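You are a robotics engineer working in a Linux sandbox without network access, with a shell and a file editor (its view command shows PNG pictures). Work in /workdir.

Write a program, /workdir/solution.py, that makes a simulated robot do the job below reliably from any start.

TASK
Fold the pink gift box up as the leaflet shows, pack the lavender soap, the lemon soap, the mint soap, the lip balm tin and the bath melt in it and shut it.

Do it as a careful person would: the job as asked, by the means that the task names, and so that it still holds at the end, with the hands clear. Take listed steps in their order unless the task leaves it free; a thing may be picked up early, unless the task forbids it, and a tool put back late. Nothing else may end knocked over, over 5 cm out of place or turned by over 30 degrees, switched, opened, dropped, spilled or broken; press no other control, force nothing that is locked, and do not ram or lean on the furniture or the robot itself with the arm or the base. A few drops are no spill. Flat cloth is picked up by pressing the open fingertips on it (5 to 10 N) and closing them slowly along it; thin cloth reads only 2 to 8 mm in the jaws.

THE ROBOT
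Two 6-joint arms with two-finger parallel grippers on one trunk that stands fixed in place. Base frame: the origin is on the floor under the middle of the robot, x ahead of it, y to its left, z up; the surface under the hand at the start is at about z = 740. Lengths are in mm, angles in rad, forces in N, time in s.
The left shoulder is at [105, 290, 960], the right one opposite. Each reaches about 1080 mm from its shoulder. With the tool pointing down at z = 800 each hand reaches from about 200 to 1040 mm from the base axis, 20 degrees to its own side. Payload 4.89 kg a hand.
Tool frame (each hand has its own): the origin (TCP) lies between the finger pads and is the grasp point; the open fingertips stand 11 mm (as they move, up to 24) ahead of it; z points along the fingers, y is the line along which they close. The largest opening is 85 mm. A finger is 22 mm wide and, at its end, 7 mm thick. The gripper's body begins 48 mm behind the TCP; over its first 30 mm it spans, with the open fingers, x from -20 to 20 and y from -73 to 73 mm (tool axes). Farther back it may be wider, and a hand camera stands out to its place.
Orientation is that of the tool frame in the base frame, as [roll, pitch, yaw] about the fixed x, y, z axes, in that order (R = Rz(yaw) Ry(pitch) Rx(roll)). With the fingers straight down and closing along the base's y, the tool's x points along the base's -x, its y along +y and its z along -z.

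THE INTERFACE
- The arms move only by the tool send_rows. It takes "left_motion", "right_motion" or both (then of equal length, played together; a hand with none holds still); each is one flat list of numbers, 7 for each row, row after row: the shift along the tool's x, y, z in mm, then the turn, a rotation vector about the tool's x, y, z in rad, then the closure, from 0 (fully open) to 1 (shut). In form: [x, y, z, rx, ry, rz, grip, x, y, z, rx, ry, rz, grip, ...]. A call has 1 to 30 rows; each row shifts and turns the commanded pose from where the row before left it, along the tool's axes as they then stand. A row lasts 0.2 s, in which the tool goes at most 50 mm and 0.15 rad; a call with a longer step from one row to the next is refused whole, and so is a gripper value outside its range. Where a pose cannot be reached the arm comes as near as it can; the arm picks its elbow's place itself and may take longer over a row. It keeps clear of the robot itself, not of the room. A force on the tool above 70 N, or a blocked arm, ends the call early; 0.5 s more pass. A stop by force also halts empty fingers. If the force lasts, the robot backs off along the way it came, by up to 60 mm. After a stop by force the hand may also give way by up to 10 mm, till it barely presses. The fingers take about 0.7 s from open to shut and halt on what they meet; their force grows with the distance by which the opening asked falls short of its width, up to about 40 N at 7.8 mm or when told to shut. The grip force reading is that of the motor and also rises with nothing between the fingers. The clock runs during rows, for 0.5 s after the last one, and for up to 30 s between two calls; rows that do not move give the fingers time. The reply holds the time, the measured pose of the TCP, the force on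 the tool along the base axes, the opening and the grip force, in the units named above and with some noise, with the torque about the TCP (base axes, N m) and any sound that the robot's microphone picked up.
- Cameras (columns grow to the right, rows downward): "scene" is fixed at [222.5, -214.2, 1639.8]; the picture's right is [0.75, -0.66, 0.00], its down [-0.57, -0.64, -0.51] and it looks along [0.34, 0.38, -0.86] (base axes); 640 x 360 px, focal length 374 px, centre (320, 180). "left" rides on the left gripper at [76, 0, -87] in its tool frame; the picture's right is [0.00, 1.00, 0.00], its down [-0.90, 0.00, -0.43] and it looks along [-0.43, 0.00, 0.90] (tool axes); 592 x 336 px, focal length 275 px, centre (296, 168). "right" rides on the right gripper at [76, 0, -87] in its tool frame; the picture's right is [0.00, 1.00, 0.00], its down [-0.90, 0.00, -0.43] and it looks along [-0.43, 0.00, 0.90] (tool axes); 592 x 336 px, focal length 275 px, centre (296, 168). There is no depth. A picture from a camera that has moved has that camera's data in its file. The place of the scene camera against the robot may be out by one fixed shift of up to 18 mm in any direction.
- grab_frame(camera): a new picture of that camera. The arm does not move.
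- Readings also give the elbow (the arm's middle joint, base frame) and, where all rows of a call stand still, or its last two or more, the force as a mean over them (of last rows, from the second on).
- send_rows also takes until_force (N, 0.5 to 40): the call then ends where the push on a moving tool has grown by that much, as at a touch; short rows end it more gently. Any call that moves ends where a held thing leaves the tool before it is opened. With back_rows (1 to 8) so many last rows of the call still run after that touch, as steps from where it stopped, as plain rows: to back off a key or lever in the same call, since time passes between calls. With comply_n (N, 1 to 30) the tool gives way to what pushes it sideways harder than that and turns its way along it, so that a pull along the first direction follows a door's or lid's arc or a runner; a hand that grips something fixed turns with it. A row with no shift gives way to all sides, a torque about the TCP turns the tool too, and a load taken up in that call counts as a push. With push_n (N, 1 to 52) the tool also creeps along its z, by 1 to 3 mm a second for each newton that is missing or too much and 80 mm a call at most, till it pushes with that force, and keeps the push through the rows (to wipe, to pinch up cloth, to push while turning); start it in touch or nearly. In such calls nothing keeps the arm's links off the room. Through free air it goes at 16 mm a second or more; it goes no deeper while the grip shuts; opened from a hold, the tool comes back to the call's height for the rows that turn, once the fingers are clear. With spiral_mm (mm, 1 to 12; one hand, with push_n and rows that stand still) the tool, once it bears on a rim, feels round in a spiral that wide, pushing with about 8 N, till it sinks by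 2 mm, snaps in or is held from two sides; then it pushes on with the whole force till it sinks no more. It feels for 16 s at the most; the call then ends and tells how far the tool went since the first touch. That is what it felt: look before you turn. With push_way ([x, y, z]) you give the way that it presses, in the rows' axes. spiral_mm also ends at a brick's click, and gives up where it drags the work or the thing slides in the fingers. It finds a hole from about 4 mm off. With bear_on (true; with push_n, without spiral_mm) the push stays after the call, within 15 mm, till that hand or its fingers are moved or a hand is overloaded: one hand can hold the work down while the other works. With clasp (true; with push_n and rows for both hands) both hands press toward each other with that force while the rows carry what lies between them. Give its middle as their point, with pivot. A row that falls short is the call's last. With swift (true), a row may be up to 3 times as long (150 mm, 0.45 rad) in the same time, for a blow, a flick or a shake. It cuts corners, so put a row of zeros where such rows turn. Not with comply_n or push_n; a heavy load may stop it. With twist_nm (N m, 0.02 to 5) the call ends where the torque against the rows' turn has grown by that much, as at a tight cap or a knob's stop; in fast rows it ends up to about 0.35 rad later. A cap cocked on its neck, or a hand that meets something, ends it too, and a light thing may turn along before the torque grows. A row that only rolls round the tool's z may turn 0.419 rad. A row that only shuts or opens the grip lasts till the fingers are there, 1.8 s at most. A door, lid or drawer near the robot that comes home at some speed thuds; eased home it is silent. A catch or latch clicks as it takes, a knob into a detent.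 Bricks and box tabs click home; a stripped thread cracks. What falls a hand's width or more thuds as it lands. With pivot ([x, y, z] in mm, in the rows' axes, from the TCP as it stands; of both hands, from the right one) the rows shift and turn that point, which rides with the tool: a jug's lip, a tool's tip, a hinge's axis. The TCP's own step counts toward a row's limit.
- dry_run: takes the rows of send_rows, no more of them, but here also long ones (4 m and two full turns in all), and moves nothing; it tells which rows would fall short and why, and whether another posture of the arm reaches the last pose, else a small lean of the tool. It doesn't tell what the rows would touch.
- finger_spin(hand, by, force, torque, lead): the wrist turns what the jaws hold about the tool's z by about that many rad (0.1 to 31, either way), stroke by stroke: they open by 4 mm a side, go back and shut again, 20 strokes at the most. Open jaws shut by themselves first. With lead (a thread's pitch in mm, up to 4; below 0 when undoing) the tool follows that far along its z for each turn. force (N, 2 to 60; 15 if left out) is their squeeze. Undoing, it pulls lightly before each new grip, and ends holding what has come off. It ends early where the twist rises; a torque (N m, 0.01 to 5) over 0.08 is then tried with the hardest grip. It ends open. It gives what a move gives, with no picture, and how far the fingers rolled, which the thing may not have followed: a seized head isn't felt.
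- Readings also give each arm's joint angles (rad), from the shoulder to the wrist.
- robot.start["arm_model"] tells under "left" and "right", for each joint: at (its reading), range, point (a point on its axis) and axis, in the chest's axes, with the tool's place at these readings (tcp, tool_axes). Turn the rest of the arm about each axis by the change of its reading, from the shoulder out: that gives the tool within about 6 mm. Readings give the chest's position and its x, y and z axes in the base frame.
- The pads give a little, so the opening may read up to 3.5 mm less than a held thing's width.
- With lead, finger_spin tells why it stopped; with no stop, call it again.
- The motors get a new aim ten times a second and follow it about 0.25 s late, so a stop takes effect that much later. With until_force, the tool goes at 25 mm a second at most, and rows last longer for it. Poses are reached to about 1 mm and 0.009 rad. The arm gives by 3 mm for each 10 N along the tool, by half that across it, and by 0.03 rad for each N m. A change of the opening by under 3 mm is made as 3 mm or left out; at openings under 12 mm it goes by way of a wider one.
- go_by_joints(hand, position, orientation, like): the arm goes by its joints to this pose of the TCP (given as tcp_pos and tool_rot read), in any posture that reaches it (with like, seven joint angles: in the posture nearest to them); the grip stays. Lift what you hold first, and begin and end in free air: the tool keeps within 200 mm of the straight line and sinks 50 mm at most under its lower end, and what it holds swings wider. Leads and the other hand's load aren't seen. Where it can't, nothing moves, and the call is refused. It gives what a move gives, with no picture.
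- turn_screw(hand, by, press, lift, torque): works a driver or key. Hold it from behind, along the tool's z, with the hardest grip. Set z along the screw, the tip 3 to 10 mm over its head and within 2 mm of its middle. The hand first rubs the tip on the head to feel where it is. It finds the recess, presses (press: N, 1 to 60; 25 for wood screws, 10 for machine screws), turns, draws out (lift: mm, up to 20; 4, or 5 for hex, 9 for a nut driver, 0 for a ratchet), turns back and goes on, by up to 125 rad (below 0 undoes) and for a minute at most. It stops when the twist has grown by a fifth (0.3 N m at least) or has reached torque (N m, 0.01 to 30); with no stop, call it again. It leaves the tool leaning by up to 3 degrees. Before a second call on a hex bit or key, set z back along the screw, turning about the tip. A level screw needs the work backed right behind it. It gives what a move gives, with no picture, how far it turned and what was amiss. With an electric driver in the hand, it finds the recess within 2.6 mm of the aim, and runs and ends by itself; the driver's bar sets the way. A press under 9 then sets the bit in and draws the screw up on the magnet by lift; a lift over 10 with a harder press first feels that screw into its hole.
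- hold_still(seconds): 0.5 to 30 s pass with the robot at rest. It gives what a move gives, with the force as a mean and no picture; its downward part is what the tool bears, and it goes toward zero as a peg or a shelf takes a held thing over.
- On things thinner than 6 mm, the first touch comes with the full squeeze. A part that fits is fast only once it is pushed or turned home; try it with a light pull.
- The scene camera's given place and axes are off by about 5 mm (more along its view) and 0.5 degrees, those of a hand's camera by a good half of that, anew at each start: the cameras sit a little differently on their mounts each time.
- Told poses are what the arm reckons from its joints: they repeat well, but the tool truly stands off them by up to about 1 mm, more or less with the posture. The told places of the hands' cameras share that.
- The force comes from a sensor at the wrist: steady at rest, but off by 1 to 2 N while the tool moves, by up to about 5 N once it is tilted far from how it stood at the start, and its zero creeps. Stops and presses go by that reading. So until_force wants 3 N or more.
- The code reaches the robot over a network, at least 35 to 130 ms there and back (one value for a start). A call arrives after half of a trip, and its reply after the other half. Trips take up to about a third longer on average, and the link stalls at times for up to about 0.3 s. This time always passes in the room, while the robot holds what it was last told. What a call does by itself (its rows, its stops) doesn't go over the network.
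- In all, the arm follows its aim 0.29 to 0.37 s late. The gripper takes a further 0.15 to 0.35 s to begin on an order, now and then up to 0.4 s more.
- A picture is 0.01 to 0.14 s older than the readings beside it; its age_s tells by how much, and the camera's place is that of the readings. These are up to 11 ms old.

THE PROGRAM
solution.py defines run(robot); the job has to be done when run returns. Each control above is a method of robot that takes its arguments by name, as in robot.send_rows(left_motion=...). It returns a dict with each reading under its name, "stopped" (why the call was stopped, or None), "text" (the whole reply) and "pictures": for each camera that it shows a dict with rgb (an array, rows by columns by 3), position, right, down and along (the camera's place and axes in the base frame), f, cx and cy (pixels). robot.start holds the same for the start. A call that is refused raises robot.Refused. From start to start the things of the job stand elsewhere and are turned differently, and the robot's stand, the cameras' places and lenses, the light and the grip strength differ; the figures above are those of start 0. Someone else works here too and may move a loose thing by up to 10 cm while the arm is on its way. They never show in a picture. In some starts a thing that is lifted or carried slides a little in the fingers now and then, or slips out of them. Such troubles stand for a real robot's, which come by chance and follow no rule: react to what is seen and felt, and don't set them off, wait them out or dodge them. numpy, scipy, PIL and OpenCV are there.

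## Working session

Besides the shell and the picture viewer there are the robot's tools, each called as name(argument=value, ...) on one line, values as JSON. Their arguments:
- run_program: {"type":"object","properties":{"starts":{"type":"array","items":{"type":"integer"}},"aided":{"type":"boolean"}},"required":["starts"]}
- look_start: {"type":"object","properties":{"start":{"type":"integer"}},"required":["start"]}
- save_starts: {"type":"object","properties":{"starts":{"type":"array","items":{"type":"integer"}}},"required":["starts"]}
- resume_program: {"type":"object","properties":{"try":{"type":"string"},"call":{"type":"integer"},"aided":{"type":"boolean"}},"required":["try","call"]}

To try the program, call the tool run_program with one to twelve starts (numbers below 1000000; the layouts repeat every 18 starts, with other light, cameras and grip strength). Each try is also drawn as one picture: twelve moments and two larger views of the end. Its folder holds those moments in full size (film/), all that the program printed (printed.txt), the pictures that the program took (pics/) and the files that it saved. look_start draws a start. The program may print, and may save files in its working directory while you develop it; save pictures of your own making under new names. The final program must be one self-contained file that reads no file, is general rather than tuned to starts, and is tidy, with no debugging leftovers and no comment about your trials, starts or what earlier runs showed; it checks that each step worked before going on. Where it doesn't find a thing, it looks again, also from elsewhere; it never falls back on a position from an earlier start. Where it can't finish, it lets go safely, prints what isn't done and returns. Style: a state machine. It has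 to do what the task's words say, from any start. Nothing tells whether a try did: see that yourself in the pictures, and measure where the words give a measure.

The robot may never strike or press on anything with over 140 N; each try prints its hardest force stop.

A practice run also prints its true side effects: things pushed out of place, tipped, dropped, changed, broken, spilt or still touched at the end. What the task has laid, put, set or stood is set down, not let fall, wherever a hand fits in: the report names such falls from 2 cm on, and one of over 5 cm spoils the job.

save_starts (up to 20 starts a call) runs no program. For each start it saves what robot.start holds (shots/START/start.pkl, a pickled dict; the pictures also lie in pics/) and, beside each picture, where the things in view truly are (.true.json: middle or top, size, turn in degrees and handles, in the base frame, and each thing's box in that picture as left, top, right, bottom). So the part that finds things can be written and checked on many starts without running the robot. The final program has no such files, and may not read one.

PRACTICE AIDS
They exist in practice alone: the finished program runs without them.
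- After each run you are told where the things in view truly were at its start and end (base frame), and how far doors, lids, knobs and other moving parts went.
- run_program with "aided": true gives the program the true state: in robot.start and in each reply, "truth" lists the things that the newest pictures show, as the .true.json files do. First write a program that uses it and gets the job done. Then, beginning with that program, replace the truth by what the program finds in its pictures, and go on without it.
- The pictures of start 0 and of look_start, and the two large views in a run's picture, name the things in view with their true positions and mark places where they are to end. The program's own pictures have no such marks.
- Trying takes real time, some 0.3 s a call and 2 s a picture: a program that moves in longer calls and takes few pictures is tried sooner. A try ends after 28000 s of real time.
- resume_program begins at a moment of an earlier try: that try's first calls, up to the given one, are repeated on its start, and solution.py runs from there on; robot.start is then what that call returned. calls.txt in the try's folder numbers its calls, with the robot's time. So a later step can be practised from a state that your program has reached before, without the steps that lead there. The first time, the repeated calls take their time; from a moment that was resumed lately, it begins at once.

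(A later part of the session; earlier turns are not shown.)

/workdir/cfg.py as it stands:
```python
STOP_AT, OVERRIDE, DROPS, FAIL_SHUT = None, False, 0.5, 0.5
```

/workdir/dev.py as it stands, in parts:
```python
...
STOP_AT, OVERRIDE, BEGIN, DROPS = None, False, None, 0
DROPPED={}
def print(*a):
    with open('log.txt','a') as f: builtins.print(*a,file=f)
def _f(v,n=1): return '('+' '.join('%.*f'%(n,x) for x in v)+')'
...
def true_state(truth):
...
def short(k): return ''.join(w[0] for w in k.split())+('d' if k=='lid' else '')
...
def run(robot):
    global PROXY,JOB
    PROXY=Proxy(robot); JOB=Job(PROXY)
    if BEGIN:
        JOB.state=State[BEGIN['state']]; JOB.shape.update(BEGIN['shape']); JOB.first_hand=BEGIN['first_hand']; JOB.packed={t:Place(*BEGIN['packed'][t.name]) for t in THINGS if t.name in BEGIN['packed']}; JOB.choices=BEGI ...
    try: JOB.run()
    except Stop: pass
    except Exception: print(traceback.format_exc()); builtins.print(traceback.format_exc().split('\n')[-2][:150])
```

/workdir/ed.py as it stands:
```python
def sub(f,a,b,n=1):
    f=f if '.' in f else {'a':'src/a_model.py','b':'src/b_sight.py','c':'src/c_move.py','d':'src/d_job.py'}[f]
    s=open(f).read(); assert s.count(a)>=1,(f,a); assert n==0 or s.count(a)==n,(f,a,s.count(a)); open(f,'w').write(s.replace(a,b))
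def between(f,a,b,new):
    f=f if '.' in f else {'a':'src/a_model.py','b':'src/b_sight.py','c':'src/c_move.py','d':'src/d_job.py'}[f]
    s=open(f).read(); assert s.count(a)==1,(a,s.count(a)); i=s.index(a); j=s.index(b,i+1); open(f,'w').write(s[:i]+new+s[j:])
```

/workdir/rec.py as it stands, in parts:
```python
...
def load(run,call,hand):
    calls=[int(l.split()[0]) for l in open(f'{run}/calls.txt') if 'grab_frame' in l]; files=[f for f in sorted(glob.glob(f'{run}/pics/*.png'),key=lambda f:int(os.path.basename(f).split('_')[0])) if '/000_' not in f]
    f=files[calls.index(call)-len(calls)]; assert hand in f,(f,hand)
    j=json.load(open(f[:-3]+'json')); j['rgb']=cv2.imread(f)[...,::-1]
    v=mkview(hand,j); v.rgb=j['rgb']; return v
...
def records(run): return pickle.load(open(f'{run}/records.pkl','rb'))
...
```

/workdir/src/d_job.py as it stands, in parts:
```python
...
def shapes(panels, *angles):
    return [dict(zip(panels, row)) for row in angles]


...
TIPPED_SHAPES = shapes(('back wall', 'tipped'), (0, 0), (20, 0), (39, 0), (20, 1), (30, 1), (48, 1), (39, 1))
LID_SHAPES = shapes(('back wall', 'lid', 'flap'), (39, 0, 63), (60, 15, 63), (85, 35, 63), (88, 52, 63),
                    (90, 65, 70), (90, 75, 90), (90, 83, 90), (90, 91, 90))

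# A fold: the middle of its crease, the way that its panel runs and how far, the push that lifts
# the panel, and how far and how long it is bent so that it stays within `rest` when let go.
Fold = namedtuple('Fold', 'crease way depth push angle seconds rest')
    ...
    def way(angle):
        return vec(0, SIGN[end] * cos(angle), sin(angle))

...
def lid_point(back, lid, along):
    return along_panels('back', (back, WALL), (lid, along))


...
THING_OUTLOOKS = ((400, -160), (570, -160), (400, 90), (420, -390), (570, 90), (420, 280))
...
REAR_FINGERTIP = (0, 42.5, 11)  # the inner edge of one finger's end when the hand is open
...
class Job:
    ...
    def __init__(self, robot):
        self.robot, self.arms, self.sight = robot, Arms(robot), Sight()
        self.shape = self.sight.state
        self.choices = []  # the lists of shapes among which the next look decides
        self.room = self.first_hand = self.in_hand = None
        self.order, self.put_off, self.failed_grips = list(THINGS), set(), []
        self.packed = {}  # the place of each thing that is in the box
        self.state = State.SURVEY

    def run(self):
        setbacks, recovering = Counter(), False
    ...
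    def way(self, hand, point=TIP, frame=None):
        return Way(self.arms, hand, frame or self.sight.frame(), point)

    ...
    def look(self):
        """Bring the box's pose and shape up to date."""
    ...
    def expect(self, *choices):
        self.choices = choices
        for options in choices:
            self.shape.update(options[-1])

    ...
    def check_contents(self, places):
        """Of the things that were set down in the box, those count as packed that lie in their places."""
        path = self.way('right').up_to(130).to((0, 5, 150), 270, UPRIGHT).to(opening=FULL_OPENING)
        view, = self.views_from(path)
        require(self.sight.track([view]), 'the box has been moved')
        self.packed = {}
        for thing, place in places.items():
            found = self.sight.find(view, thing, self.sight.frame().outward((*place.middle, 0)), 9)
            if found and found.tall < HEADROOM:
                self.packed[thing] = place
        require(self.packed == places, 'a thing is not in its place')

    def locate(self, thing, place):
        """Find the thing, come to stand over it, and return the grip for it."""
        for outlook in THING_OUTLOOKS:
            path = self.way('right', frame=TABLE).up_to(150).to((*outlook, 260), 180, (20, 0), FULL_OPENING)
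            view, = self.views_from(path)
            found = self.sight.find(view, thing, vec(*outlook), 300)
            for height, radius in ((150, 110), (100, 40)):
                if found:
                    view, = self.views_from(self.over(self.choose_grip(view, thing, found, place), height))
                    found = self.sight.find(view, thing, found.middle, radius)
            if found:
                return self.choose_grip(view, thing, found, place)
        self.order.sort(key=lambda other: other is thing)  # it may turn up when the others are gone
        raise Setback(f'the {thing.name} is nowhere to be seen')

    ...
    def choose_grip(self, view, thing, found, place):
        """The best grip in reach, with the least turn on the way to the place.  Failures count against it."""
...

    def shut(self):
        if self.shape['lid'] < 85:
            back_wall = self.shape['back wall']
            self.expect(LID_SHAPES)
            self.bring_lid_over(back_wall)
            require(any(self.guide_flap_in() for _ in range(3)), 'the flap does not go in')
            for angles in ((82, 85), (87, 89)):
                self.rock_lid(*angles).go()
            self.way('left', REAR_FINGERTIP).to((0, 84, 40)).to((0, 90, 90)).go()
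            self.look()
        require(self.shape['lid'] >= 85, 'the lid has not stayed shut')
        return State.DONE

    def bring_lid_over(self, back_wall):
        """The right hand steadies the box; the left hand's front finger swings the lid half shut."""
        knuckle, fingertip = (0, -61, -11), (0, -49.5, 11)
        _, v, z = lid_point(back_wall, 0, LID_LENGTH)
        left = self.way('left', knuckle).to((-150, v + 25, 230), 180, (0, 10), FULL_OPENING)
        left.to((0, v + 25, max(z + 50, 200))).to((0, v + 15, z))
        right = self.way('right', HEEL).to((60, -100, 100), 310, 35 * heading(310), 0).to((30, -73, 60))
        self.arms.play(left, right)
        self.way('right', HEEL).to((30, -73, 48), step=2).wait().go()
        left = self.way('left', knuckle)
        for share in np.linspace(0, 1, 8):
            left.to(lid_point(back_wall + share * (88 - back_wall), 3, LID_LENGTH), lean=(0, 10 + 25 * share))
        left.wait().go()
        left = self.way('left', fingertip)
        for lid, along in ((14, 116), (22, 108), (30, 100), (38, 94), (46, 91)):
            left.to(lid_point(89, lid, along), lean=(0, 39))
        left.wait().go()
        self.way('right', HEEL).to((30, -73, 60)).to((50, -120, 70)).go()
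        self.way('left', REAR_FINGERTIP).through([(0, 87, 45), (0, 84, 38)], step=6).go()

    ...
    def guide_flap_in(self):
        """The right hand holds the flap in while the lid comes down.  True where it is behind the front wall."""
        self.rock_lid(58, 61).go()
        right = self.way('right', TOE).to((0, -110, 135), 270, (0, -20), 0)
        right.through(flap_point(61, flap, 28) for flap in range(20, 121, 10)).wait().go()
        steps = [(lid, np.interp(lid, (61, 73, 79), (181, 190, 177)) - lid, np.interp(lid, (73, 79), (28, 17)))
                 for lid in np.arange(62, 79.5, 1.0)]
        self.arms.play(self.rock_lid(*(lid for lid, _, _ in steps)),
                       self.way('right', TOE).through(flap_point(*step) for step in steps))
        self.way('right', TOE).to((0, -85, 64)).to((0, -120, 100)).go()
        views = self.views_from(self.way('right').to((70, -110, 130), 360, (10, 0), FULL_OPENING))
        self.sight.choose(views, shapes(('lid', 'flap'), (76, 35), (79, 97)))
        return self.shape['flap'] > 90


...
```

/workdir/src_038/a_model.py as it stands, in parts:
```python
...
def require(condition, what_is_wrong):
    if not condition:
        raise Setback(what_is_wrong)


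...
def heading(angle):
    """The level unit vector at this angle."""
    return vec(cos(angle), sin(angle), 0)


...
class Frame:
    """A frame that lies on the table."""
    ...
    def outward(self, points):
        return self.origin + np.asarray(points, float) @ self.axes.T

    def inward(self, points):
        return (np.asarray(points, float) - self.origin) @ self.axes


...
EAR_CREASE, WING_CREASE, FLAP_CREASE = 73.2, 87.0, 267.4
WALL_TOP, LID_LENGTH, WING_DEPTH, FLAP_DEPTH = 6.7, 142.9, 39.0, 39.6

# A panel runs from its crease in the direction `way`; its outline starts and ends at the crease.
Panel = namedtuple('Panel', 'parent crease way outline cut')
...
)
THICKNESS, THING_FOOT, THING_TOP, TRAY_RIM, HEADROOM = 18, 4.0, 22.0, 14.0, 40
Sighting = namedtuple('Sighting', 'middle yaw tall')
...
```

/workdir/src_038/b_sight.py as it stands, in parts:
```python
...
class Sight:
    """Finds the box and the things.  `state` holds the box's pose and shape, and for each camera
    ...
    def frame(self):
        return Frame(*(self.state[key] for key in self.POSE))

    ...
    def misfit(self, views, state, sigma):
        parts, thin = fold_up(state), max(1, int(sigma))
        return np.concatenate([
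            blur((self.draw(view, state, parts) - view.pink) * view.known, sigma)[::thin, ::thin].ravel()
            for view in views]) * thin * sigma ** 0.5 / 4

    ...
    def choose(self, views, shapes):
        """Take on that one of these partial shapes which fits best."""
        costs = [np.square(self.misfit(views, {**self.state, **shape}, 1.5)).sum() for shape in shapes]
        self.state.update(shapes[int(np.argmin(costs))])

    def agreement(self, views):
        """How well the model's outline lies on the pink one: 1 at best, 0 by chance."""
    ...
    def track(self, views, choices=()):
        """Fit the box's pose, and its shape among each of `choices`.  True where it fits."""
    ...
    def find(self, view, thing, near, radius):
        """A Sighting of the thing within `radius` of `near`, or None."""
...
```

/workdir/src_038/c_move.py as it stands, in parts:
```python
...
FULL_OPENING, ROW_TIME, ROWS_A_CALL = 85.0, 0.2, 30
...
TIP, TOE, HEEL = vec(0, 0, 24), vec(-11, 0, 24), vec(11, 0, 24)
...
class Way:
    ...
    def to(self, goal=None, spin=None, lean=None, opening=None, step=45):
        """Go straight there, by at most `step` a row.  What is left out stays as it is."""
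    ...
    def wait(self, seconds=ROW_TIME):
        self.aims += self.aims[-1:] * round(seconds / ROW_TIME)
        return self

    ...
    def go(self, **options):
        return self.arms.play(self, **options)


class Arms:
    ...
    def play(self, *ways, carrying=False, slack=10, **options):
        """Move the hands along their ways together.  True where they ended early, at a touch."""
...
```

View /workdir/v/a.png

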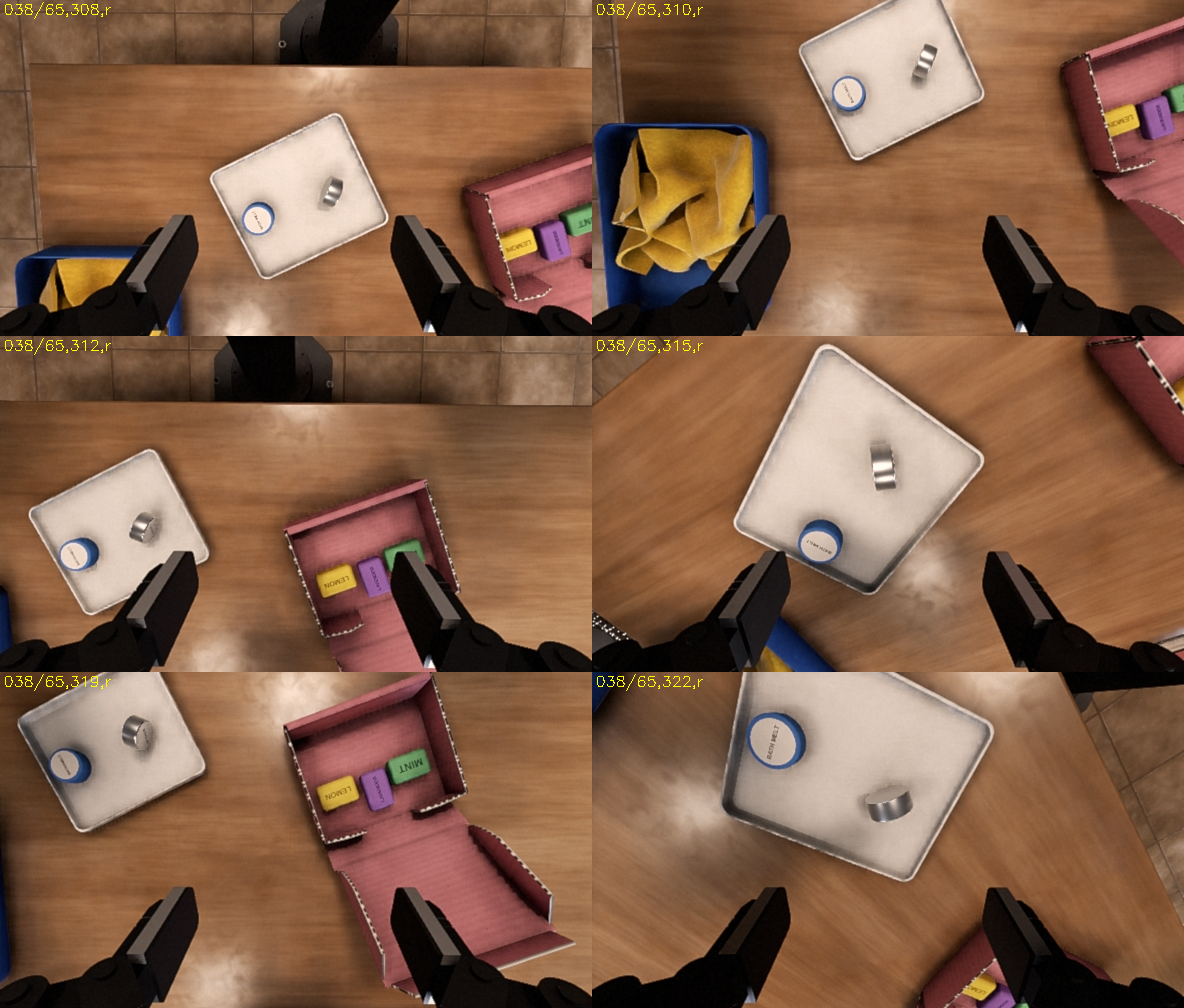

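```bash
cd /workdir; cat ed.py; cat > t21.py <<'E'
exec(open('/workdir/rec.py').read())
CAND=shapes(('back wall','lid','flap'),*eval(sys.argv[1])) if len(sys.argv)>1 else LID_SHAPES
for run in sorted(glob.glob('runs/038_start*'))+sorted(glob.glob('runs/035_start2*')):
    R=[r for r in records(run) if r['kind']=='track' and r['choices'] and 'lid' in r['choices'][0][0]]
    for r in R[:4]:
        if len(r['calls'])<2: continue
        S,T=true_state(r['truth'])
        if not S: continue
        b=r['before']
        if np.hypot(b['x']-S['x'],b['y']-S['y'])>25 or abs(b['yaw']-S['yaw'])>10: continue
        V=[load(run,*c) for c in r['calls']]; G=Sight(); G.state.update(b); ok=G.track(V,[CAND])
        e=Frame(S['x'],S['y'],S['yaw']).inward((G.state['x'],G.state['y'],0))
        print(run[5:],r['calls'][1][0],ok,'%.2f'%G.agreement(V),_f(e[:2]),*['%s=%.0f/%.0f'%(short(k),G.state[k],S.get(k,-99)) for k in ('back wall','lid','flap')])
E
python3 t21.py "((39,0,63),(55,10,63),(54,30,63),(50,45,63),(85,65,65),(90,77,65),(90,83,90),(90,91,90))"; grep -n "lip balm" runs/035_start34/log.txt | sed -n 1,30p | cut -c1-140
```

```text
def sub(f,a,b,n=1):
    f=f if '.' in f else {'a':'src/a_model.py','b':'src/b_sight.py','c':'src/c_move.py','d':'src/d_job.py'}[f]
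    s=open(f).read(); assert s.count(a)>=1,(f,a); assert n==0 or s.count(a)==n,(f,a,s.count(a)); open(f,'w').write(s.replace(a,b))
def between(f,a,b,new):
    f=f if '.' in f else {'a':'src/a_model.py','b':'src/b_sight.py','c':'src/c_move.py','d':'src/d_job.py'}[f]
    s=open(f).read(); assert s.count(a)==1,(a,s.count(a)); i=s.index(a); j=s.index(b,i+1); open(f,'w').write(s[:i]+new+s[j:])
038_start54 344 True 0.63 (0.1 9.2) bw=59/-99 ld=32/39 f=63/66
038_start55 328 True 0.72 (0.7 3.4) bw=55/-99 ld=24/30 f=62/65
038_start55 346 True 0.87 (0.7 -0.1) bw=91/-99 ld=90/91 f=90/-99
038_start58 432 True 0.69 (0.6 3.8) bw=53/-99 ld=28/30 f=62/64
038_start58 450 True 0.89 (0.4 -0.5) bw=88/-99 ld=92/93 f=90/-99
038_start59 298 True 0.88 (0.2 -0.4) bw=88/-99 ld=91/91 f=90/-99
038_start60 396 True 0.90 (1.0 -0.6) bw=86/-99 ld=82/81 f=90/92
038_start60 400 True 0.91 (0.8 -0.8) bw=85/-99 ld=83/81 f=90/92
038_start60 418 True 0.53 (0.6 7.1) bw=64/-99 ld=34/48 f=61/65
038_start63 364 True 0.90 (-0.2 -0.1) bw=87/-99 ld=93/92 f=90/-99
038_start67 345 True 0.84 (0.3 1.2) bw=89/-99 ld=92/92 f=90/-99
038_start68 310 True 0.90 (-0.1 0.5) bw=89/-99 ld=91/92 f=90/-99
038_start69 315 True 0.89 (0.5 0.9) bw=89/-99 ld=91/92 f=90/-99
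038_start70 355 True 0.74 (0.6 3.3) bw=55/-99 ld=25/30 f=63/65
038_start70 373 True 0.90 (0.5 -0.3) bw=88/-99 ld=93/93 f=90/-99
038_start84 399 True 0.89 (0.9 1.7) bw=88/-99 ld=92/93 f=90/-99
035_start20 307 True 0.90 (-0.9 1.7) bw=89/-99 ld=90/92 f=90/-99
035_start21 336 True 0.90 (0.5 1.1) bw=89/-99 ld=91/92 f=90/-99
035_start25 350 True 0.86 (0.0 1.7) bw=89/-99 ld=91/92 f=90/-99
343:  FIND #362 lip balm tin r300 None  
345:  FIND #364 lip balm tin r300 err(-1.0 -0.5 0.0)  
347:  FIND #367 lip balm tin r110 err(1.8 -0.7 0.0)  
349:  FIND #370 lip balm tin r40 err(2.2 -0.3 0.0)  
354:Setback while packing the things: DEV DROP of lip balm tin.
361:  FIND #382 lip balm tin r300 None TILT 0 z31 
363:  FIND #384 lip balm tin r300 err(-3.0 9.2 0.0) TILT 0 z31 
365:  FIND #387 lip balm tin r110 err(3.5 6.2 0.0) TILT 0 z31 
367:  FIND #390 lip balm tin r40 err(-0.5 10.2 0.0) TILT 0 z31 
379:  FIND #399 lip balm tin r14 err(4.6 -0.8 0.0) TILT 0 z30 
427:  FIND #446 lip balm tin r300 None TILT 73 z24 
429:  FIND #448 lip balm tin r300 None TILT 73 z24 
431:  FIND #450 lip balm tin r300 None TILT 73 z24 
433:  FIND #452 lip balm tin r300 None TILT 73 z24 
435:  FIND #454 lip balm tin r300 None TILT 73 z24 
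437:  FIND #456 lip balm tin r300 err(4.3 1.2 0.0) TILT 73 z24 
439:  FIND #459 lip balm tin r110 None TILT 73 z24 
440:Setback while packing the things: the lip balm tin is nowhere to be seen.
447:  FIND #466 lip balm tin r300 None TILT 73 z24 
449:  FIND #468 lip balm tin r300 None TILT 73 z24 
451:  FIND #470 lip balm tin r300 None TILT 73 z24 
453:  FIND #472 lip balm tin r300 None TILT 73 z24 
455:  FIND #474 lip balm tin r300 None TILT 73 z24 
457:  FIND #476 lip balm tin r300 err(4.5 2.5 0.0) TILT 73 z24 
459:  FIND #479 lip balm tin r110 None TILT 73 z24 
460:Setback while packing the things: the lip balm tin is nowhere to be seen.
467:  FIND #486 lip balm tin r300 None TILT 73 z24 
469:  FIND #488 lip balm tin r300 None TILT 73 z24 
471:  FIND #490 lip balm tin r300 None TILT 73 z24 
473:  FIND #492 lip balm tin r300 None TILT 73 z24 
```

```bash
cd /workdir; cat > t22.py <<'E'
exec(open('/workdir/rec.py').read())
for run in sorted(glob.glob('runs/03[1568]_start*')):
    L=open(run+'/log.txt').read().split('\n'); st={}
    for i,l in enumerate(L):
        for k,v in re.findall(r' (bw|ld|f)=(-?\d+)(?= |$)',l) if l.startswith('#') else (): st[k]=int(v)
        if ' views_from r' in l and ' guide_flap_in r' in L[i-1]:
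            c=int(l.split()[0][1:])+1
            r=[r for r in records(run) if r['kind']=='track' and r['calls'][-1][0]<c][-1]
            G=Sight(); G.state.update(r['after']); G.state.update(LID_SHAPES[-1]); V=[load(run,c,'right')]
            C=[np.square(G.misfit(V,{**G.state,**s},1.5)).sum() for s in shapes(('lid','flap'),(76,35),(76,65),(79,97))]
            print(run[5:],c,st,_f(C,0),int(np.argmin(C)))
E
python3 t22.py
```

```text
031_start11 251 {'bw': 87, 'ld': 82, 'f': 96} (300 136 101) 2
031_start13 302 {'bw': 87, 'ld': 82, 'f': 94} (310 143 112) 2
031_start14 262 {'bw': 86, 'f': 92, 'ld': 83} (275 117 89) 2
031_start17 251 {'bw': 87, 'ld': 83, 'f': 92} (282 118 86) 2
031_start3 263 {'bw': 87, 'ld': 82, 'f': 95} (342 174 147) 2
031_start4 268 {'bw': 87, 'ld': 82, 'f': 93} (311 136 91) 2
031_start7 262 {'bw': 87, 'ld': 83, 'f': 92} (326 151 92) 2
031_start8 254 {'bw': 87, 'ld': 83, 'f': 92} (287 134 107) 2
031_start9 276 {'bw': 86, 'ld': 83, 'f': 92} (298 132 96) 2
035_start20 301 {'bw': 88, 'ld': 82, 'f': 93} (303 134 85) 2
035_start21 330 {'bw': 87, 'ld': 83, 'f': 93} (330 161 101) 2
035_start25 344 {'bw': 88, 'ld': 83, 'f': 93} (347 175 94) 2
035_start30 339 {'bw': 87, 'ld': 82, 'f': 94} (323 164 134) 2
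035_start35 394 {'bw': 88, 'ld': 84, 'f': 93} (374 190 112) 2
036_start45 628 {'bw': 88, 'ld': 83, 'f': 93} (285 129 88) 2
036_start46 359 {'bw': 86, 'ld': 82, 'f': 92} (313 139 92) 2
036_start49 650 {'bw': 86, 'ld': 82, 'f': 94} (299 131 97) 2
038_start55 340 {'bw': 88, 'ld': 83, 'f': 93} (334 166 126) 2
038_start58 444 {'bw': 87, 'f': 93, 'ld': 83} (308 145 115) 2
038_start59 292 {'bw': 86, 'ld': 83, 'f': 92} (292 128 101) 2
038_start60 390 {'bw': 87, 'ld': 82, 'f': 93} (314 144 93) 2
038_start60 412 {'bw': 91, 'ld': 78, 'f': 65} (268 108 122) 1
038_start60 462 {'bw': 84, 'ld': 78, 'f': 90} (791 958 1018) 0
038_start60 468 {'bw': 86, 'ld': 78, 'f': 94} (456 577 617) 0
038_start60 474 {'bw': 87, 'ld': 84, 'f': 92} (314 148 114) 2
038_start63 358 {'bw': 87, 'ld': 82, 'f': 92} (295 134 95) 2
038_start67 339 {'bw': 87, 'ld': 84, 'f': 92} (343 176 131) 2
038_start68 304 {'bw': 87, 'ld': 83, 'f': 92} (323 143 84) 2
038_start69 309 {'bw': 88, 'ld': 84, 'f': 92} (325 147 82) 2
038_start70 367 {'bw': 88, 'ld': 83, 'f': 93} (332 159 101) 2
038_start84 393 {'bw': 87, 'ld': 83, 'f': 92} (339 167 106) 2
```

```bash
cd /workdir; cat > /tmp/p.py <<'E'
exec(open('/workdir/ed.py').read())
between('d',"LID_SHAPES = shapes(","\n# A fold:","""LID_SHAPES = shapes(('back wall', 'lid', 'flap'), (39, 0, 63), (55, 5, 63), (54, 30, 63), (50, 45, 63),
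                    (85, 65, 65), (90, 77, 65), (90, 83, 90), (90, 91, 90))
""")
sub('d',"""        self.sight.choose(views, shapes(('lid', 'flap'), (76, 35), (79, 97)))
""","""        self.sight.choose(views, shapes(('lid', 'flap'), (76, 35), (76, 65), (82, 93)))
""")
between('d',"    def shut(self):","            require(any(self.guide","""    def shut(self):
        back_wall, lid = self.shape['back wall'], self.shape['lid']
        if lid < 85:
            self.expect(LID_SHAPES)
            self.bring_lid_over(back_wall, lid)
""")
between('d',"    def bring_lid_over(","        self.way('right', HEEL).to((30, -73, 60)).to((50","""    def bring_lid_over(self, back_wall, lid):
        \"\"\"The right hand steadies the box; the left hand's front finger swings the lid half shut.\"\"\"
        knuckle, fingertip = (0, -61, -11), (0, -49.5, 11)
        _, v, z = lid_point(back_wall, 0, LID_LENGTH)
        left = self.way('left', knuckle).to((-150, v + 25, 230), 180, (0, 10), FULL_OPENING)
        left.to((0, v + 25, max(z + 50, 200))).to((0, v + 15, z))
        right = self.way('right', HEEL).to((60, -100, 100), 310, 35 * heading(310), 0).to((30, -73, 60))
        self.arms.play(left, right)
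        self.way('right', HEEL).to((30, -73, 48), step=2).wait().go()
        if lid < 15:
            left = self.way('left', knuckle)
            for share in np.linspace(0, 1, 8):
                left.to(lid_point(back_wall + share * (88 - back_wall), 3, LID_LENGTH), lean=(0, 10 + 25 * share))
            left.wait().go()
            left = self.way('left', fingertip)
            for angle, along in ((14, 116), (22, 108), (30, 100), (38, 94), (46, 91)):
                left.to(lid_point(89, angle, along), lean=(0, 39))
        else:  # a lid that has been bent before gives way more than the back wall, so it is pushed low down
            left = self.way('left', REAR_FINGERTIP).to((0, 190, 30), lean=(0, 48)).to((0, 84, 38), step=8)
        left.wait().go()
""")
sub('d',"""            if found and found.tall < HEADROOM:
                self.packed[thing] = place
""","""            if found and found.tall < HEADROOM:
                if abs(box.inward((*found.middle, 0))[0]) + thing.length / 2 < BETWEEN_WINGS / 2:
                    self.packed[thing] = place
""")
sub('d',"""        self.packed = {}
        for thing, place in places.items():
            found = self.sight.find(view, thing, self.sight.frame().outward((*place.middle, 0)), 9)
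""","""        box, self.packed = self.sight.frame(), {}
        for thing, place in places.items():
            found = self.sight.find(view, thing, box.outward((*place.middle, 0)), 9)
""")
sub('d','''"""Of the things that were set down in the box, those count as packed that lie in their places."""''','''"""Things count as packed where they lie in their places and leave room for the lid's wings."""''')
sub('a',"WALL_TOP, LID_LENGTH, WING_DEPTH, FLAP_DEPTH = 6.7, 142.9, 39.0, 39.6\n","WALL_TOP, LID_LENGTH, WING_DEPTH, FLAP_DEPTH = 6.7, 142.9, 39.0, 39.6\nBETWEEN_WINGS, HEADROOM = 158, 40  # the room that the shut lid leaves\n")
sub('a',"THICKNESS, THING_FOOT, THING_TOP, TRAY_RIM, HEADROOM = 18, 4.0, 22.0, 14.0, 40","THICKNESS, THING_FOOT, THING_TOP, TRAY_RIM = 18, 4.0, 22.0, 14.0")
sub('d',"""        for outlook in THING_OUTLOOKS:
""","""        glimpses = []
        for outlook in THING_OUTLOOKS:
""")
sub('d',"""            for height, radius in ((150, 110), (100, 40)):
""","""            if found:
                glimpses.append((view, found.middle))
            for height, radius in ((150, 110), (100, 40)):
""")
sub('d',"""        self.order.sort(key=lambda other""","""        if glimpses and thing is self.order[-1]:  # seen from aslant only, it stands on edge and faces the camera
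            view, spot = glimpses[len(self.failed_grips) % len(glimpses)]
            x, y = spot - view.origin[:2]
            return self.choose_grip(view, thing, Sighting(spot, np.degrees(np.arctan2(x, -y)), thing.width), place)
        self.order.sort(key=lambda other""")
E
python3 /tmp/p.py; cat mkresume.py build.sh; ls runs/038_start54/job_* runs/038_start65/job_* runs/038_start60/job_*| tr '\n' ' '; grep -n "== PACK\|Setback" runs/038_start65/log.txt | sed -n 8,22p
```

```text
import pickle,sys
run,n,stop,over=sys.argv[1],int(sys.argv[2]),sys.argv[3],sys.argv[4]
J=pickle.load(open(f'runs/{run}/job_{n:03d}.pkl','rb')); del J['room']; J['shape']={k:float(v) for k,v in J['shape'].items()}
open('cfg.py','w').write(f"STOP_AT, OVERRIDE = {stop!r}, {over}\nBEGIN = {J!r}\n"); print(J['state'])
#!/bin/bash
# build.sh [extra files]: final source (+ dev hooks) -> solution.py
cat src/a_model.py src/b_sight.py src/c_move.py src/d_job.py "$@" > solution.py
runs/038_start54/job_000.pkl runs/038_start54/job_008.pkl runs/038_start54/job_023.pkl runs/038_start54/job_047.pkl runs/038_start54/job_073.pkl runs/038_start54/job_087.pkl runs/038_start54/job_109.pkl runs/038_start54/job_131.pkl runs/038_start54/job_170.pkl runs/038_start54/job_175.pkl runs/038_start54/job_193.pkl runs/038_start54/job_213.pkl runs/038_start54/job_233.pkl runs/038_start54/job_251.pkl runs/038_start54/job_271.pkl runs/038_start54/job_291.pkl runs/038_start54/job_311.pkl runs/038_start54/job_329.pkl runs/038_start54/job_332.pkl runs/038_start60/job_000.pkl runs/038_start60/job_008.pkl runs/038_start60/job_023.pkl runs/038_start60/job_048.pkl runs/038_start60/job_074.pkl runs/038_start60/job_088.pkl runs/038_start60/job_126.pkl runs/038_start60/job_139.pkl runs/038_start60/job_178.pkl runs/038_start60/job_183.pkl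 runs/038_start60/job_201.pkl runs/038_start60/job_220.pkl runs/038_start60/job_240.pkl runs/038_start60/job_267.pkl runs/038_start60/job_285.pkl runs/038_start60/job_303.pkl runs/038_start60/job_321.pkl runs/038_start60/job_339.pkl runs/038_start60/job_357.pkl runs/038_start60/job_375.pkl runs/038_start60/job_378.pkl runs/038_start60/job_400.pkl runs/038_start60/job_450.pkl runs/038_start65/job_000.pkl runs/038_start65/job_008.pkl runs/038_start65/job_023.pkl runs/038_start65/job_047.pkl runs/038_start65/job_073.pkl runs/038_start65/job_087.pkl runs/038_start65/job_112.pkl runs/038_start65/job_123.pkl runs/038_start65/job_136.pkl runs/038_start65/job_175.pkl runs/038_start65/job_180.pkl runs/038_start65/job_198.pkl runs/038_start65/job_216.pkl runs/038_start65/job_234.pkl runs/038_start65/job_252.pkl runs/038_start65/job_269.pkl runs/038_start65/job_287.pkl runs/038_start65/job_305.pkl runs/038_start65/job_328.pkl runs/038_start65/job_346.pkl runs/038_start65/job_364.pkl runs/038_start65/job_387.pkl runs/038_start65/job_410.pkl runs/038_start65/job_433.pkl runs/038_start65/job_456.pkl runs/038_start65/job_479.pkl runs/038_start65/job_502.pkl runs/038_start65/job_525.pkl runs/038_start65/job_548.pkl runs/038_start65/job_571.pkl runs/038_start65/job_594.pkl runs/038_start65/job_617.pkl runs/038_start65/job_640.pkl runs/038_start65/job_663.pkl 245:== PACK after #252
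257:Setback while packing the things: the mint soap is not in the fingers.
261:== PACK after #269
278:== PACK after #287
291:Setback while packing the things: DEV DROP of lip balm tin.
295:== PACK after #305
313:Setback while packing the things: the lip balm tin is nowhere to be seen.
317:== PACK after #328
330:Setback while packing the things: DEV DROP of bath melt.
334:== PACK after #346
351:== PACK after #364
369:Setback while packing the things: the lip balm tin is nowhere to be seen.
373:== PACK after #387
391:Setback while packing the things: the lip balm tin is nowhere to be seen.
395:== PACK after #410
```

```bash
cd /workdir; cat > /tmp/p.py <<'E'
exec(open('/workdir/ed.py').read())
sub('dev.py',"    if BEGIN:\n","    global BEGIN\n    if BEGINS: BEGIN=min(BEGINS,key=lambda b:abs(b['time']-robot.start['time_s']))\n    if BEGIN:\n")
sub('dev.py',"    try: JOB.run()\n","""    try:
        if BEGIN and BEGIN.get('lid'):
            JOB.expect(LID_SHAPES)
            for _ in range(BEGIN['lid']): JOB.look()
        if BEGIN and BEGIN.get('last'): JOB.order.sort(key=lambda t:t.name==BEGIN['last'])
        JOB.run()
""")
sub('dev.py',"DROPPED={}\n","DROPPED={}; BEGINS=[]\n")
import pickle
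B=[]
for run,n,extra in (('038_start54',332,dict(lid=2,time=712,n=341)),('038_start60',400,dict(lid=2,time=832,n=419)),('038_start65',364,dict(last='lip balm tin',time=750))):
    J=pickle.load(open(f'/workdir/runs/{run}/job_{n:03d}.pkl','rb')); del J['room']; J['shape']={k:float(v) for k,v in J['shape'].items()}; J.update(extra); B.append(J)
open('/workdir/cfg.py','w').write(f"BEGINS = {B!r}\n")
E
python3 /tmp/p.py; grep -n "^36[2-5] " runs/038_start65/calls.txt; grep -n "^341 " runs/038_start54/calls.txt;  grep -n "^419 " runs/038_start60/calls.txt; ./build.sh dev.py cfg.py; python3 -c "import solution"; awk 'length>120' src/*.py
```

```text
362:362 735.3 s send_rows
363:363 738.1 s send_rows
364:364 738.1 s grab_frame
365:365 739.6 s send_rows
341:341 711.7 s send_rows
419:419 831.7 s send_rows
```

resume_program(try="038_start54", call=341, aided=true)

```text
start 54: the program ran to its end; ended at 756 s after 23 calls; force stops 0; side effects: none; picture: runs/039_start54/film.png
truly, at the start (base frame, mm): pink gift box middle [579.0, 308.0, 741.0], turned -38.0 degrees; lavender soap middle [619.0, -43.0, 753.0], turned 123.0 degrees; pink gift box inside top [580.0, 309.0, 743.0], turned -38.0 degrees; lemon soap middle [575.0, 26.0, 753.0], turned 123.0 degrees; mint soap middle [565.0, -77.0, 753.0], turned 123.0 degrees; lip balm tin middle [519.0, -8.0, 753.0], turned 123.0 degrees; bath melt middle [490.0, -78.0, 753.0], turned 123.0 degrees; white treat tray middle [544.0, -43.0, 747.0], turned 123.0 degrees; pink gift box left side middle [488.0, 379.0, 741.0], turned to 0.0 degrees (shut 90.0, open 0.0); pink gift box front wall middle [516.0, 229.0, 741.0], turned to -0.0 degrees (shut 90.0, open 0.0); pink gift box back wall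 middle [641.0, 387.0, 741.0], turned to -0.0 degrees (shut 90.0, open 0.0); pink gift box wall top middle [500.0, 207.0, 741.0], turned to -0.0 degrees (shut 90.0, open 0.0); pink gift box left front ear middle [425.0, 299.0, 741.0], turned to -0.0 degrees (shut 90.0, open 0.0); pink gift box right side middle [670.0, 237.0, 741.0], turned to 0.0 degrees (shut 90.0, open 0.0); pink gift box left back ear middle [549.0, 458.0, 741.0], turned to 0.0 degrees (shut 90.0, open 0.0); pink gift box inner wall middle [483.0, 186.0, 741.0], turned to 0.0 degrees (shut 90.0, open 0.0)
truly, at the end (base frame, mm): pink gift box left lid wing middle [411.0, 283.0, 772.0], turned to 97.9 degrees (shut 90.0, open 0.0); pink gift box right lid wing middle [471.0, 124.0, 772.0], turned to 97.4 degrees (shut 90.0, open 0.0); pink gift box left side middle [405.0, 288.0, 766.0], turned to 90.0 degrees (shut 90.0, open 0.0); pink gift box right side middle [470.0, 116.0, 766.0], turned to 89.2 degrees (shut 90.0, open 0.0); pink gift box lid middle [444.0, 205.0, 790.0], turned to 92.1 degrees (shut 90.0, open 0.0); pink gift box wall top middle [368.0, 176.0, 790.0], turned to 87.0 degrees (shut 90.0, open 0.0); pink gift box back wall middle [510.0, 230.0, 766.0], turned to 87.7 degrees (shut 90.0, open 0.0); pink gift box lid flap middle [376.0, 179.0, 770.0], turned to 87.5 degrees (shut 90.0, open 0.0); pink gift box inner wall middle [372.0, 178.0, 766.0], turned to 92.2 degrees (shut 90.0, open 0.0); pink gift box front wall middle [365.0, 175.0, 766.0], turned to 89.4 degrees (shut 90.0, open 0.0); white treat tray middle [544.0, -43.0, 747.0], turned 123.0 degrees
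truly, parts that move: pink gift box left side turns from 90 (shut) to 0 (open) degrees: 0 at the start, 0 to 159.5 on the way, 90 at the end; pink gift box front wall turns from 90 (shut) to 0 (open) degrees: -0 at the start, -0 to 90.6 on the way, 89.4 at the end; pink gift box back wall turns from 90 (shut) to 0 (open) degrees: -0 at the start, -0.2 to 90.5 on the way, 87.7 at the end; pink gift box wall top turns from 90 (shut) to 0 (open) degrees: -0 at the start, -0 to 87.3 on the way, 87 at the end; pink gift box left front ear turns from 90 (shut) to 0 (open) degrees: -0 at the start, -74.2 to 162.1 on the way, 89.6 at the end; pink gift box right side turns from 90 (shut) to 0 (open) degrees: 0 at the start, 0 to 159.3 on the way, 89.2 at the end; pink gift box left back ear turns from 90 (shut) to 0 (open) degrees: 0 at the start, -74.2 to 162.3 on the way, 89.4 at the end; pink gift box inner wall turns from 90 (shut) to 0 (open) degrees: 0 at the start, 0 to 127.7 on the way, 92.2 at the end
```

resume_program(try="038_start60", call=419, aided=true)

```text
start 60: the program ran to its end; ended at 878 s after 23 calls; force stops 0; side effects: none; picture: runs/040_start60/film.png
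truly, at the start (base frame, mm): pink gift box middle [477.0, 114.0, 741.0], turned 19.0 degrees; lavender soap middle [418.0, -244.0, 753.0], turned -30.0 degrees; pink gift box inside top [477.0, 115.0, 743.0], turned 19.0 degrees; lemon soap middle [489.0, -285.0, 753.0], turned -30.0 degrees; mint soap middle [449.0, -189.0, 753.0], turned -30.0 degrees; lip balm tin middle [522.0, -229.0, 753.0], turned -30.0 degrees; bath melt middle [516.0, -153.0, 753.0], turned -30.0 degrees; yellow towel middle [674.0, -474.0, 765.0], its own corners [[714.0, -415.0, 747.0], [774.0, -547.0, 757.0], [670.0, -517.0, 813.0], [590.0, -415.0, 747.0]], 30% lying open; small towel tub middle [700.0, -475.0, 762.0], turned -90.0 degrees; pink gift box right front ear middle [620.0, 54.0, 741.0], turned to -0.0 degrees (shut 90.0, open 0.0); pink gift box right side middle [587.0, 151.0, 741.0], turned to 0.0 degrees (shut 90.0, open 0.0); pink gift box front wall middle [510.0, 18.0, 741.0], turned to -0.0 degrees (shut 90.0, open 0.0); pink gift box wall top middle [519.0, -7.0, 741.0], turned to -0.0 degrees (shut 90.0, open 0.0); pink gift box inner wall middle [527.0, -33.0, 741.0], turned to -0.0 degrees (shut 90.0, open 0.0); pink gift box right back ear middle [554.0, 246.0, 741.0], turned to 0.0 degrees (shut 90.0, open 0.0); pink gift box back wall middle [445.0, 209.0, 741.0], turned to -0.0 degrees (shut 90.0, open 0.0)
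truly, at the end (base frame, mm): pink gift box right lid wing middle [521.0, 64.0, 771.0], turned to 97.0 degrees (shut 90.0, open 0.0); pink gift box left lid wing middle [461.0, 222.0, 771.0], turned to 97.8 degrees (shut 90.0, open 0.0); pink gift box right side middle [520.0, 56.0, 766.0], turned to 89.5 degrees (shut 90.0, open 0.0); pink gift box left side middle [455.0, 227.0, 766.0], turned to 90.6 degrees (shut 90.0, open 0.0); pink gift box lid middle [494.0, 144.0, 789.0], turned to 93.0 degrees (shut 90.0, open 0.0); pink gift box wall top middle [418.0, 116.0, 790.0], turned to 87.6 degrees (shut 90.0, open 0.0); pink gift box back wall middle [560.0, 169.0, 766.0], turned to 87.4 degrees (shut 90.0, open 0.0); pink gift box lid flap middle [426.0, 119.0, 769.0], turned to 86.6 degrees (shut 90.0, open 0.0); pink gift box inner wall middle [422.0, 117.0, 766.0], turned to 91.5 degrees (shut 90.0, open 0.0); pink gift box front wall middle [415.0, 114.0, 766.0], turned to 89.4 degrees (shut 90.0, open 0.0); white treat tray middle [484.0, -208.0, 747.0], turned -30.0 degrees
truly, parts that move: pink gift box right front ear turns from 90 (shut) to 0 (open) degrees: -0 at the start, -71.6 to 162.6 on the way, 89.6 at the end; pink gift box right side turns from 90 (shut) to 0 (open) degrees: 0 at the start, 0 to 158.7 on the way, 89.5 at the end; pink gift box front wall turns from 90 (shut) to 0 (open) degrees: -0 at the start, -0 to 90.6 on the way, 89.4 at the end; pink gift box wall top turns from 90 (shut) to 0 (open) degrees: -0 at the start, -0 to 87.7 on the way, 87.6 at the end; pink gift box inner wall turns from 90 (shut) to 0 (open) degrees: -0 at the start, -0 to 126.8 on the way, 91.5 at the end; pink gift box right back ear turns from 90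 (shut) to 0 (open) degrees: 0 at the start, -71.6 to 163.3 on the way, 89.4 at the end; pink gift box back wall turns from 90 (shut) to 0 (open) degrees: -0 at the start, -0.2 to 90.6 on the way, 87.4 at the end; pink gift box right lid wing turns from 90 (shut) to 0 (open) degrees: 0 at the start, 0 to 172 on the way, 97 at the end
```

resume_program(try="038_start65", call=364, aided=true)

```text
start 65: the program ran to its end; ended at 1151 s after 215 calls; force stops 0; side effects: none; picture: runs/041_start65/film.png
truly, at the start (base frame, mm): pink gift box middle [453.0, 192.0, 741.0], turned -105.0 degrees; lavender soap middle [451.0, -79.0, 753.0], turned -153.0 degrees; pink gift box inside top [455.0, 192.0, 743.0], turned -105.0 degrees; lemon soap middle [377.0, -115.0, 753.0], turned -153.0 degrees; mint soap middle [479.0, -136.0, 753.0], turned -153.0 degrees; lip balm tin middle [406.0, -175.0, 753.0], turned -153.0 degrees; bath melt middle [472.0, -211.0, 753.0], turned -153.0 degrees; pink gift box back wall middle [551.0, 167.0, 741.0], turned to -0.0 degrees (shut 90.0, open 0.0); pink gift box left back ear middle [580.0, 279.0, 741.0], turned to 0.0 degrees (shut 90.0, open 0.0); pink gift box lid middle [643.0, 143.0, 741.0], turned to 0.0 degrees (shut 90.0, open 0.0); pink gift box right back ear middle [521.0, 55.0, 741.0], turned to 0.0 degrees (shut 90.0, open 0.0); pink gift box left side middle [483.0, 304.0, 741.0], turned to 0.0 degrees (shut 90.0, open 0.0); yellow towel middle [624.0, -424.0, 765.0], its own corners [[664.0, -365.0, 747.0], [724.0, -497.0, 757.0], [620.0, -467.0, 813.0], [540.0, -365.0, 747.0]], 30% lying open; pink gift box right side middle [424.0, 80.0, 741.0], turned to 0.0 degrees (shut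 90.0, open 0.0); pink gift box left lid wing middle [673.0, 244.0, 741.0], turned to 0.0 degrees (shut 90.0, open 0.0); pink gift box right lid wing middle [620.0, 40.0, 741.0], turned to 0.0 degrees (shut 90.0, open 0.0)
truly, at the end (base frame, mm): pink gift box left lid wing middle [440.0, 268.0, 772.0], turned to 98.0 degrees (shut 90.0, open 0.0); pink gift box right lid wing middle [499.0, 110.0, 772.0], turned to 97.6 degrees (shut 90.0, open 0.0); pink gift box left side middle [435.0, 274.0, 766.0], turned to 89.8 degrees (shut 90.0, open 0.0); pink gift box right side middle [499.0, 102.0, 766.0], turned to 89.1 degrees (shut 90.0, open 0.0); pink gift box lid middle [473.0, 190.0, 790.0], turned to 90.7 degrees (shut 90.0, open 0.0); pink gift box wall top middle [398.0, 163.0, 790.0], turned to 86.2 degrees (shut 90.0, open 0.0); pink gift box back wall middle [539.0, 215.0, 766.0], turned to 89.1 degrees (shut 90.0, open 0.0); pink gift box lid flap middle [405.0, 165.0, 770.0], turned to 89.2 degrees (shut 90.0, open 0.0); pink gift box inner wall middle [402.0, 164.0, 766.0], turned to 92.9 degrees (shut 90.0, open 0.0); pink gift box front wall middle [395.0, 161.0, 766.0], turned to 89.4 degrees (shut 90.0, open 0.0); white treat tray middle [447.0, -151.0, 747.0], turned -153.0 degrees; gift box leaflet middle [927.0, 207.0, 873.0], turned -90.0 degrees
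truly, parts that move: pink gift box back wall turns from 90 (shut) to 0 (open) degrees: -0 at the start, -0.1 to 90.7 on the way, 89.1 at the end; pink gift box left back ear turns from 90 (shut) to 0 (open) degrees: 0 at the start, -75.8 to 160.9 on the way, 89.5 at the end; pink gift box lid turns from 90 (shut) to 0 (open) degrees: 0 at the start, -0.5 to 90.7 on the way, 90.7 at the end; pink gift box right back ear turns from 90 (shut) to 0 (open) degrees: 0 at the start, -75.1 to 161.3 on the way, 89.5 at the end; pink gift box left side turns from 90 (shut) to 0 (open) degrees: 0 at the start, 0 to 160 on the way, 89.8 at the end; pink gift box right side turns from 90 (shut) to 0 (open) degrees: 0 at the start, 0 to 159.8 on the way, 89.1 at the end; pink gift box left lid wing turns from 90 (shut) to 0 (open) degrees: 0 at the start, 0 to 172 on the way, 98 at the end; pink gift box right lid wing turns from 90 (shut) to 0 (open) degrees: 0 at the start, 0 to 172 on the way, 97.6 at the end
```

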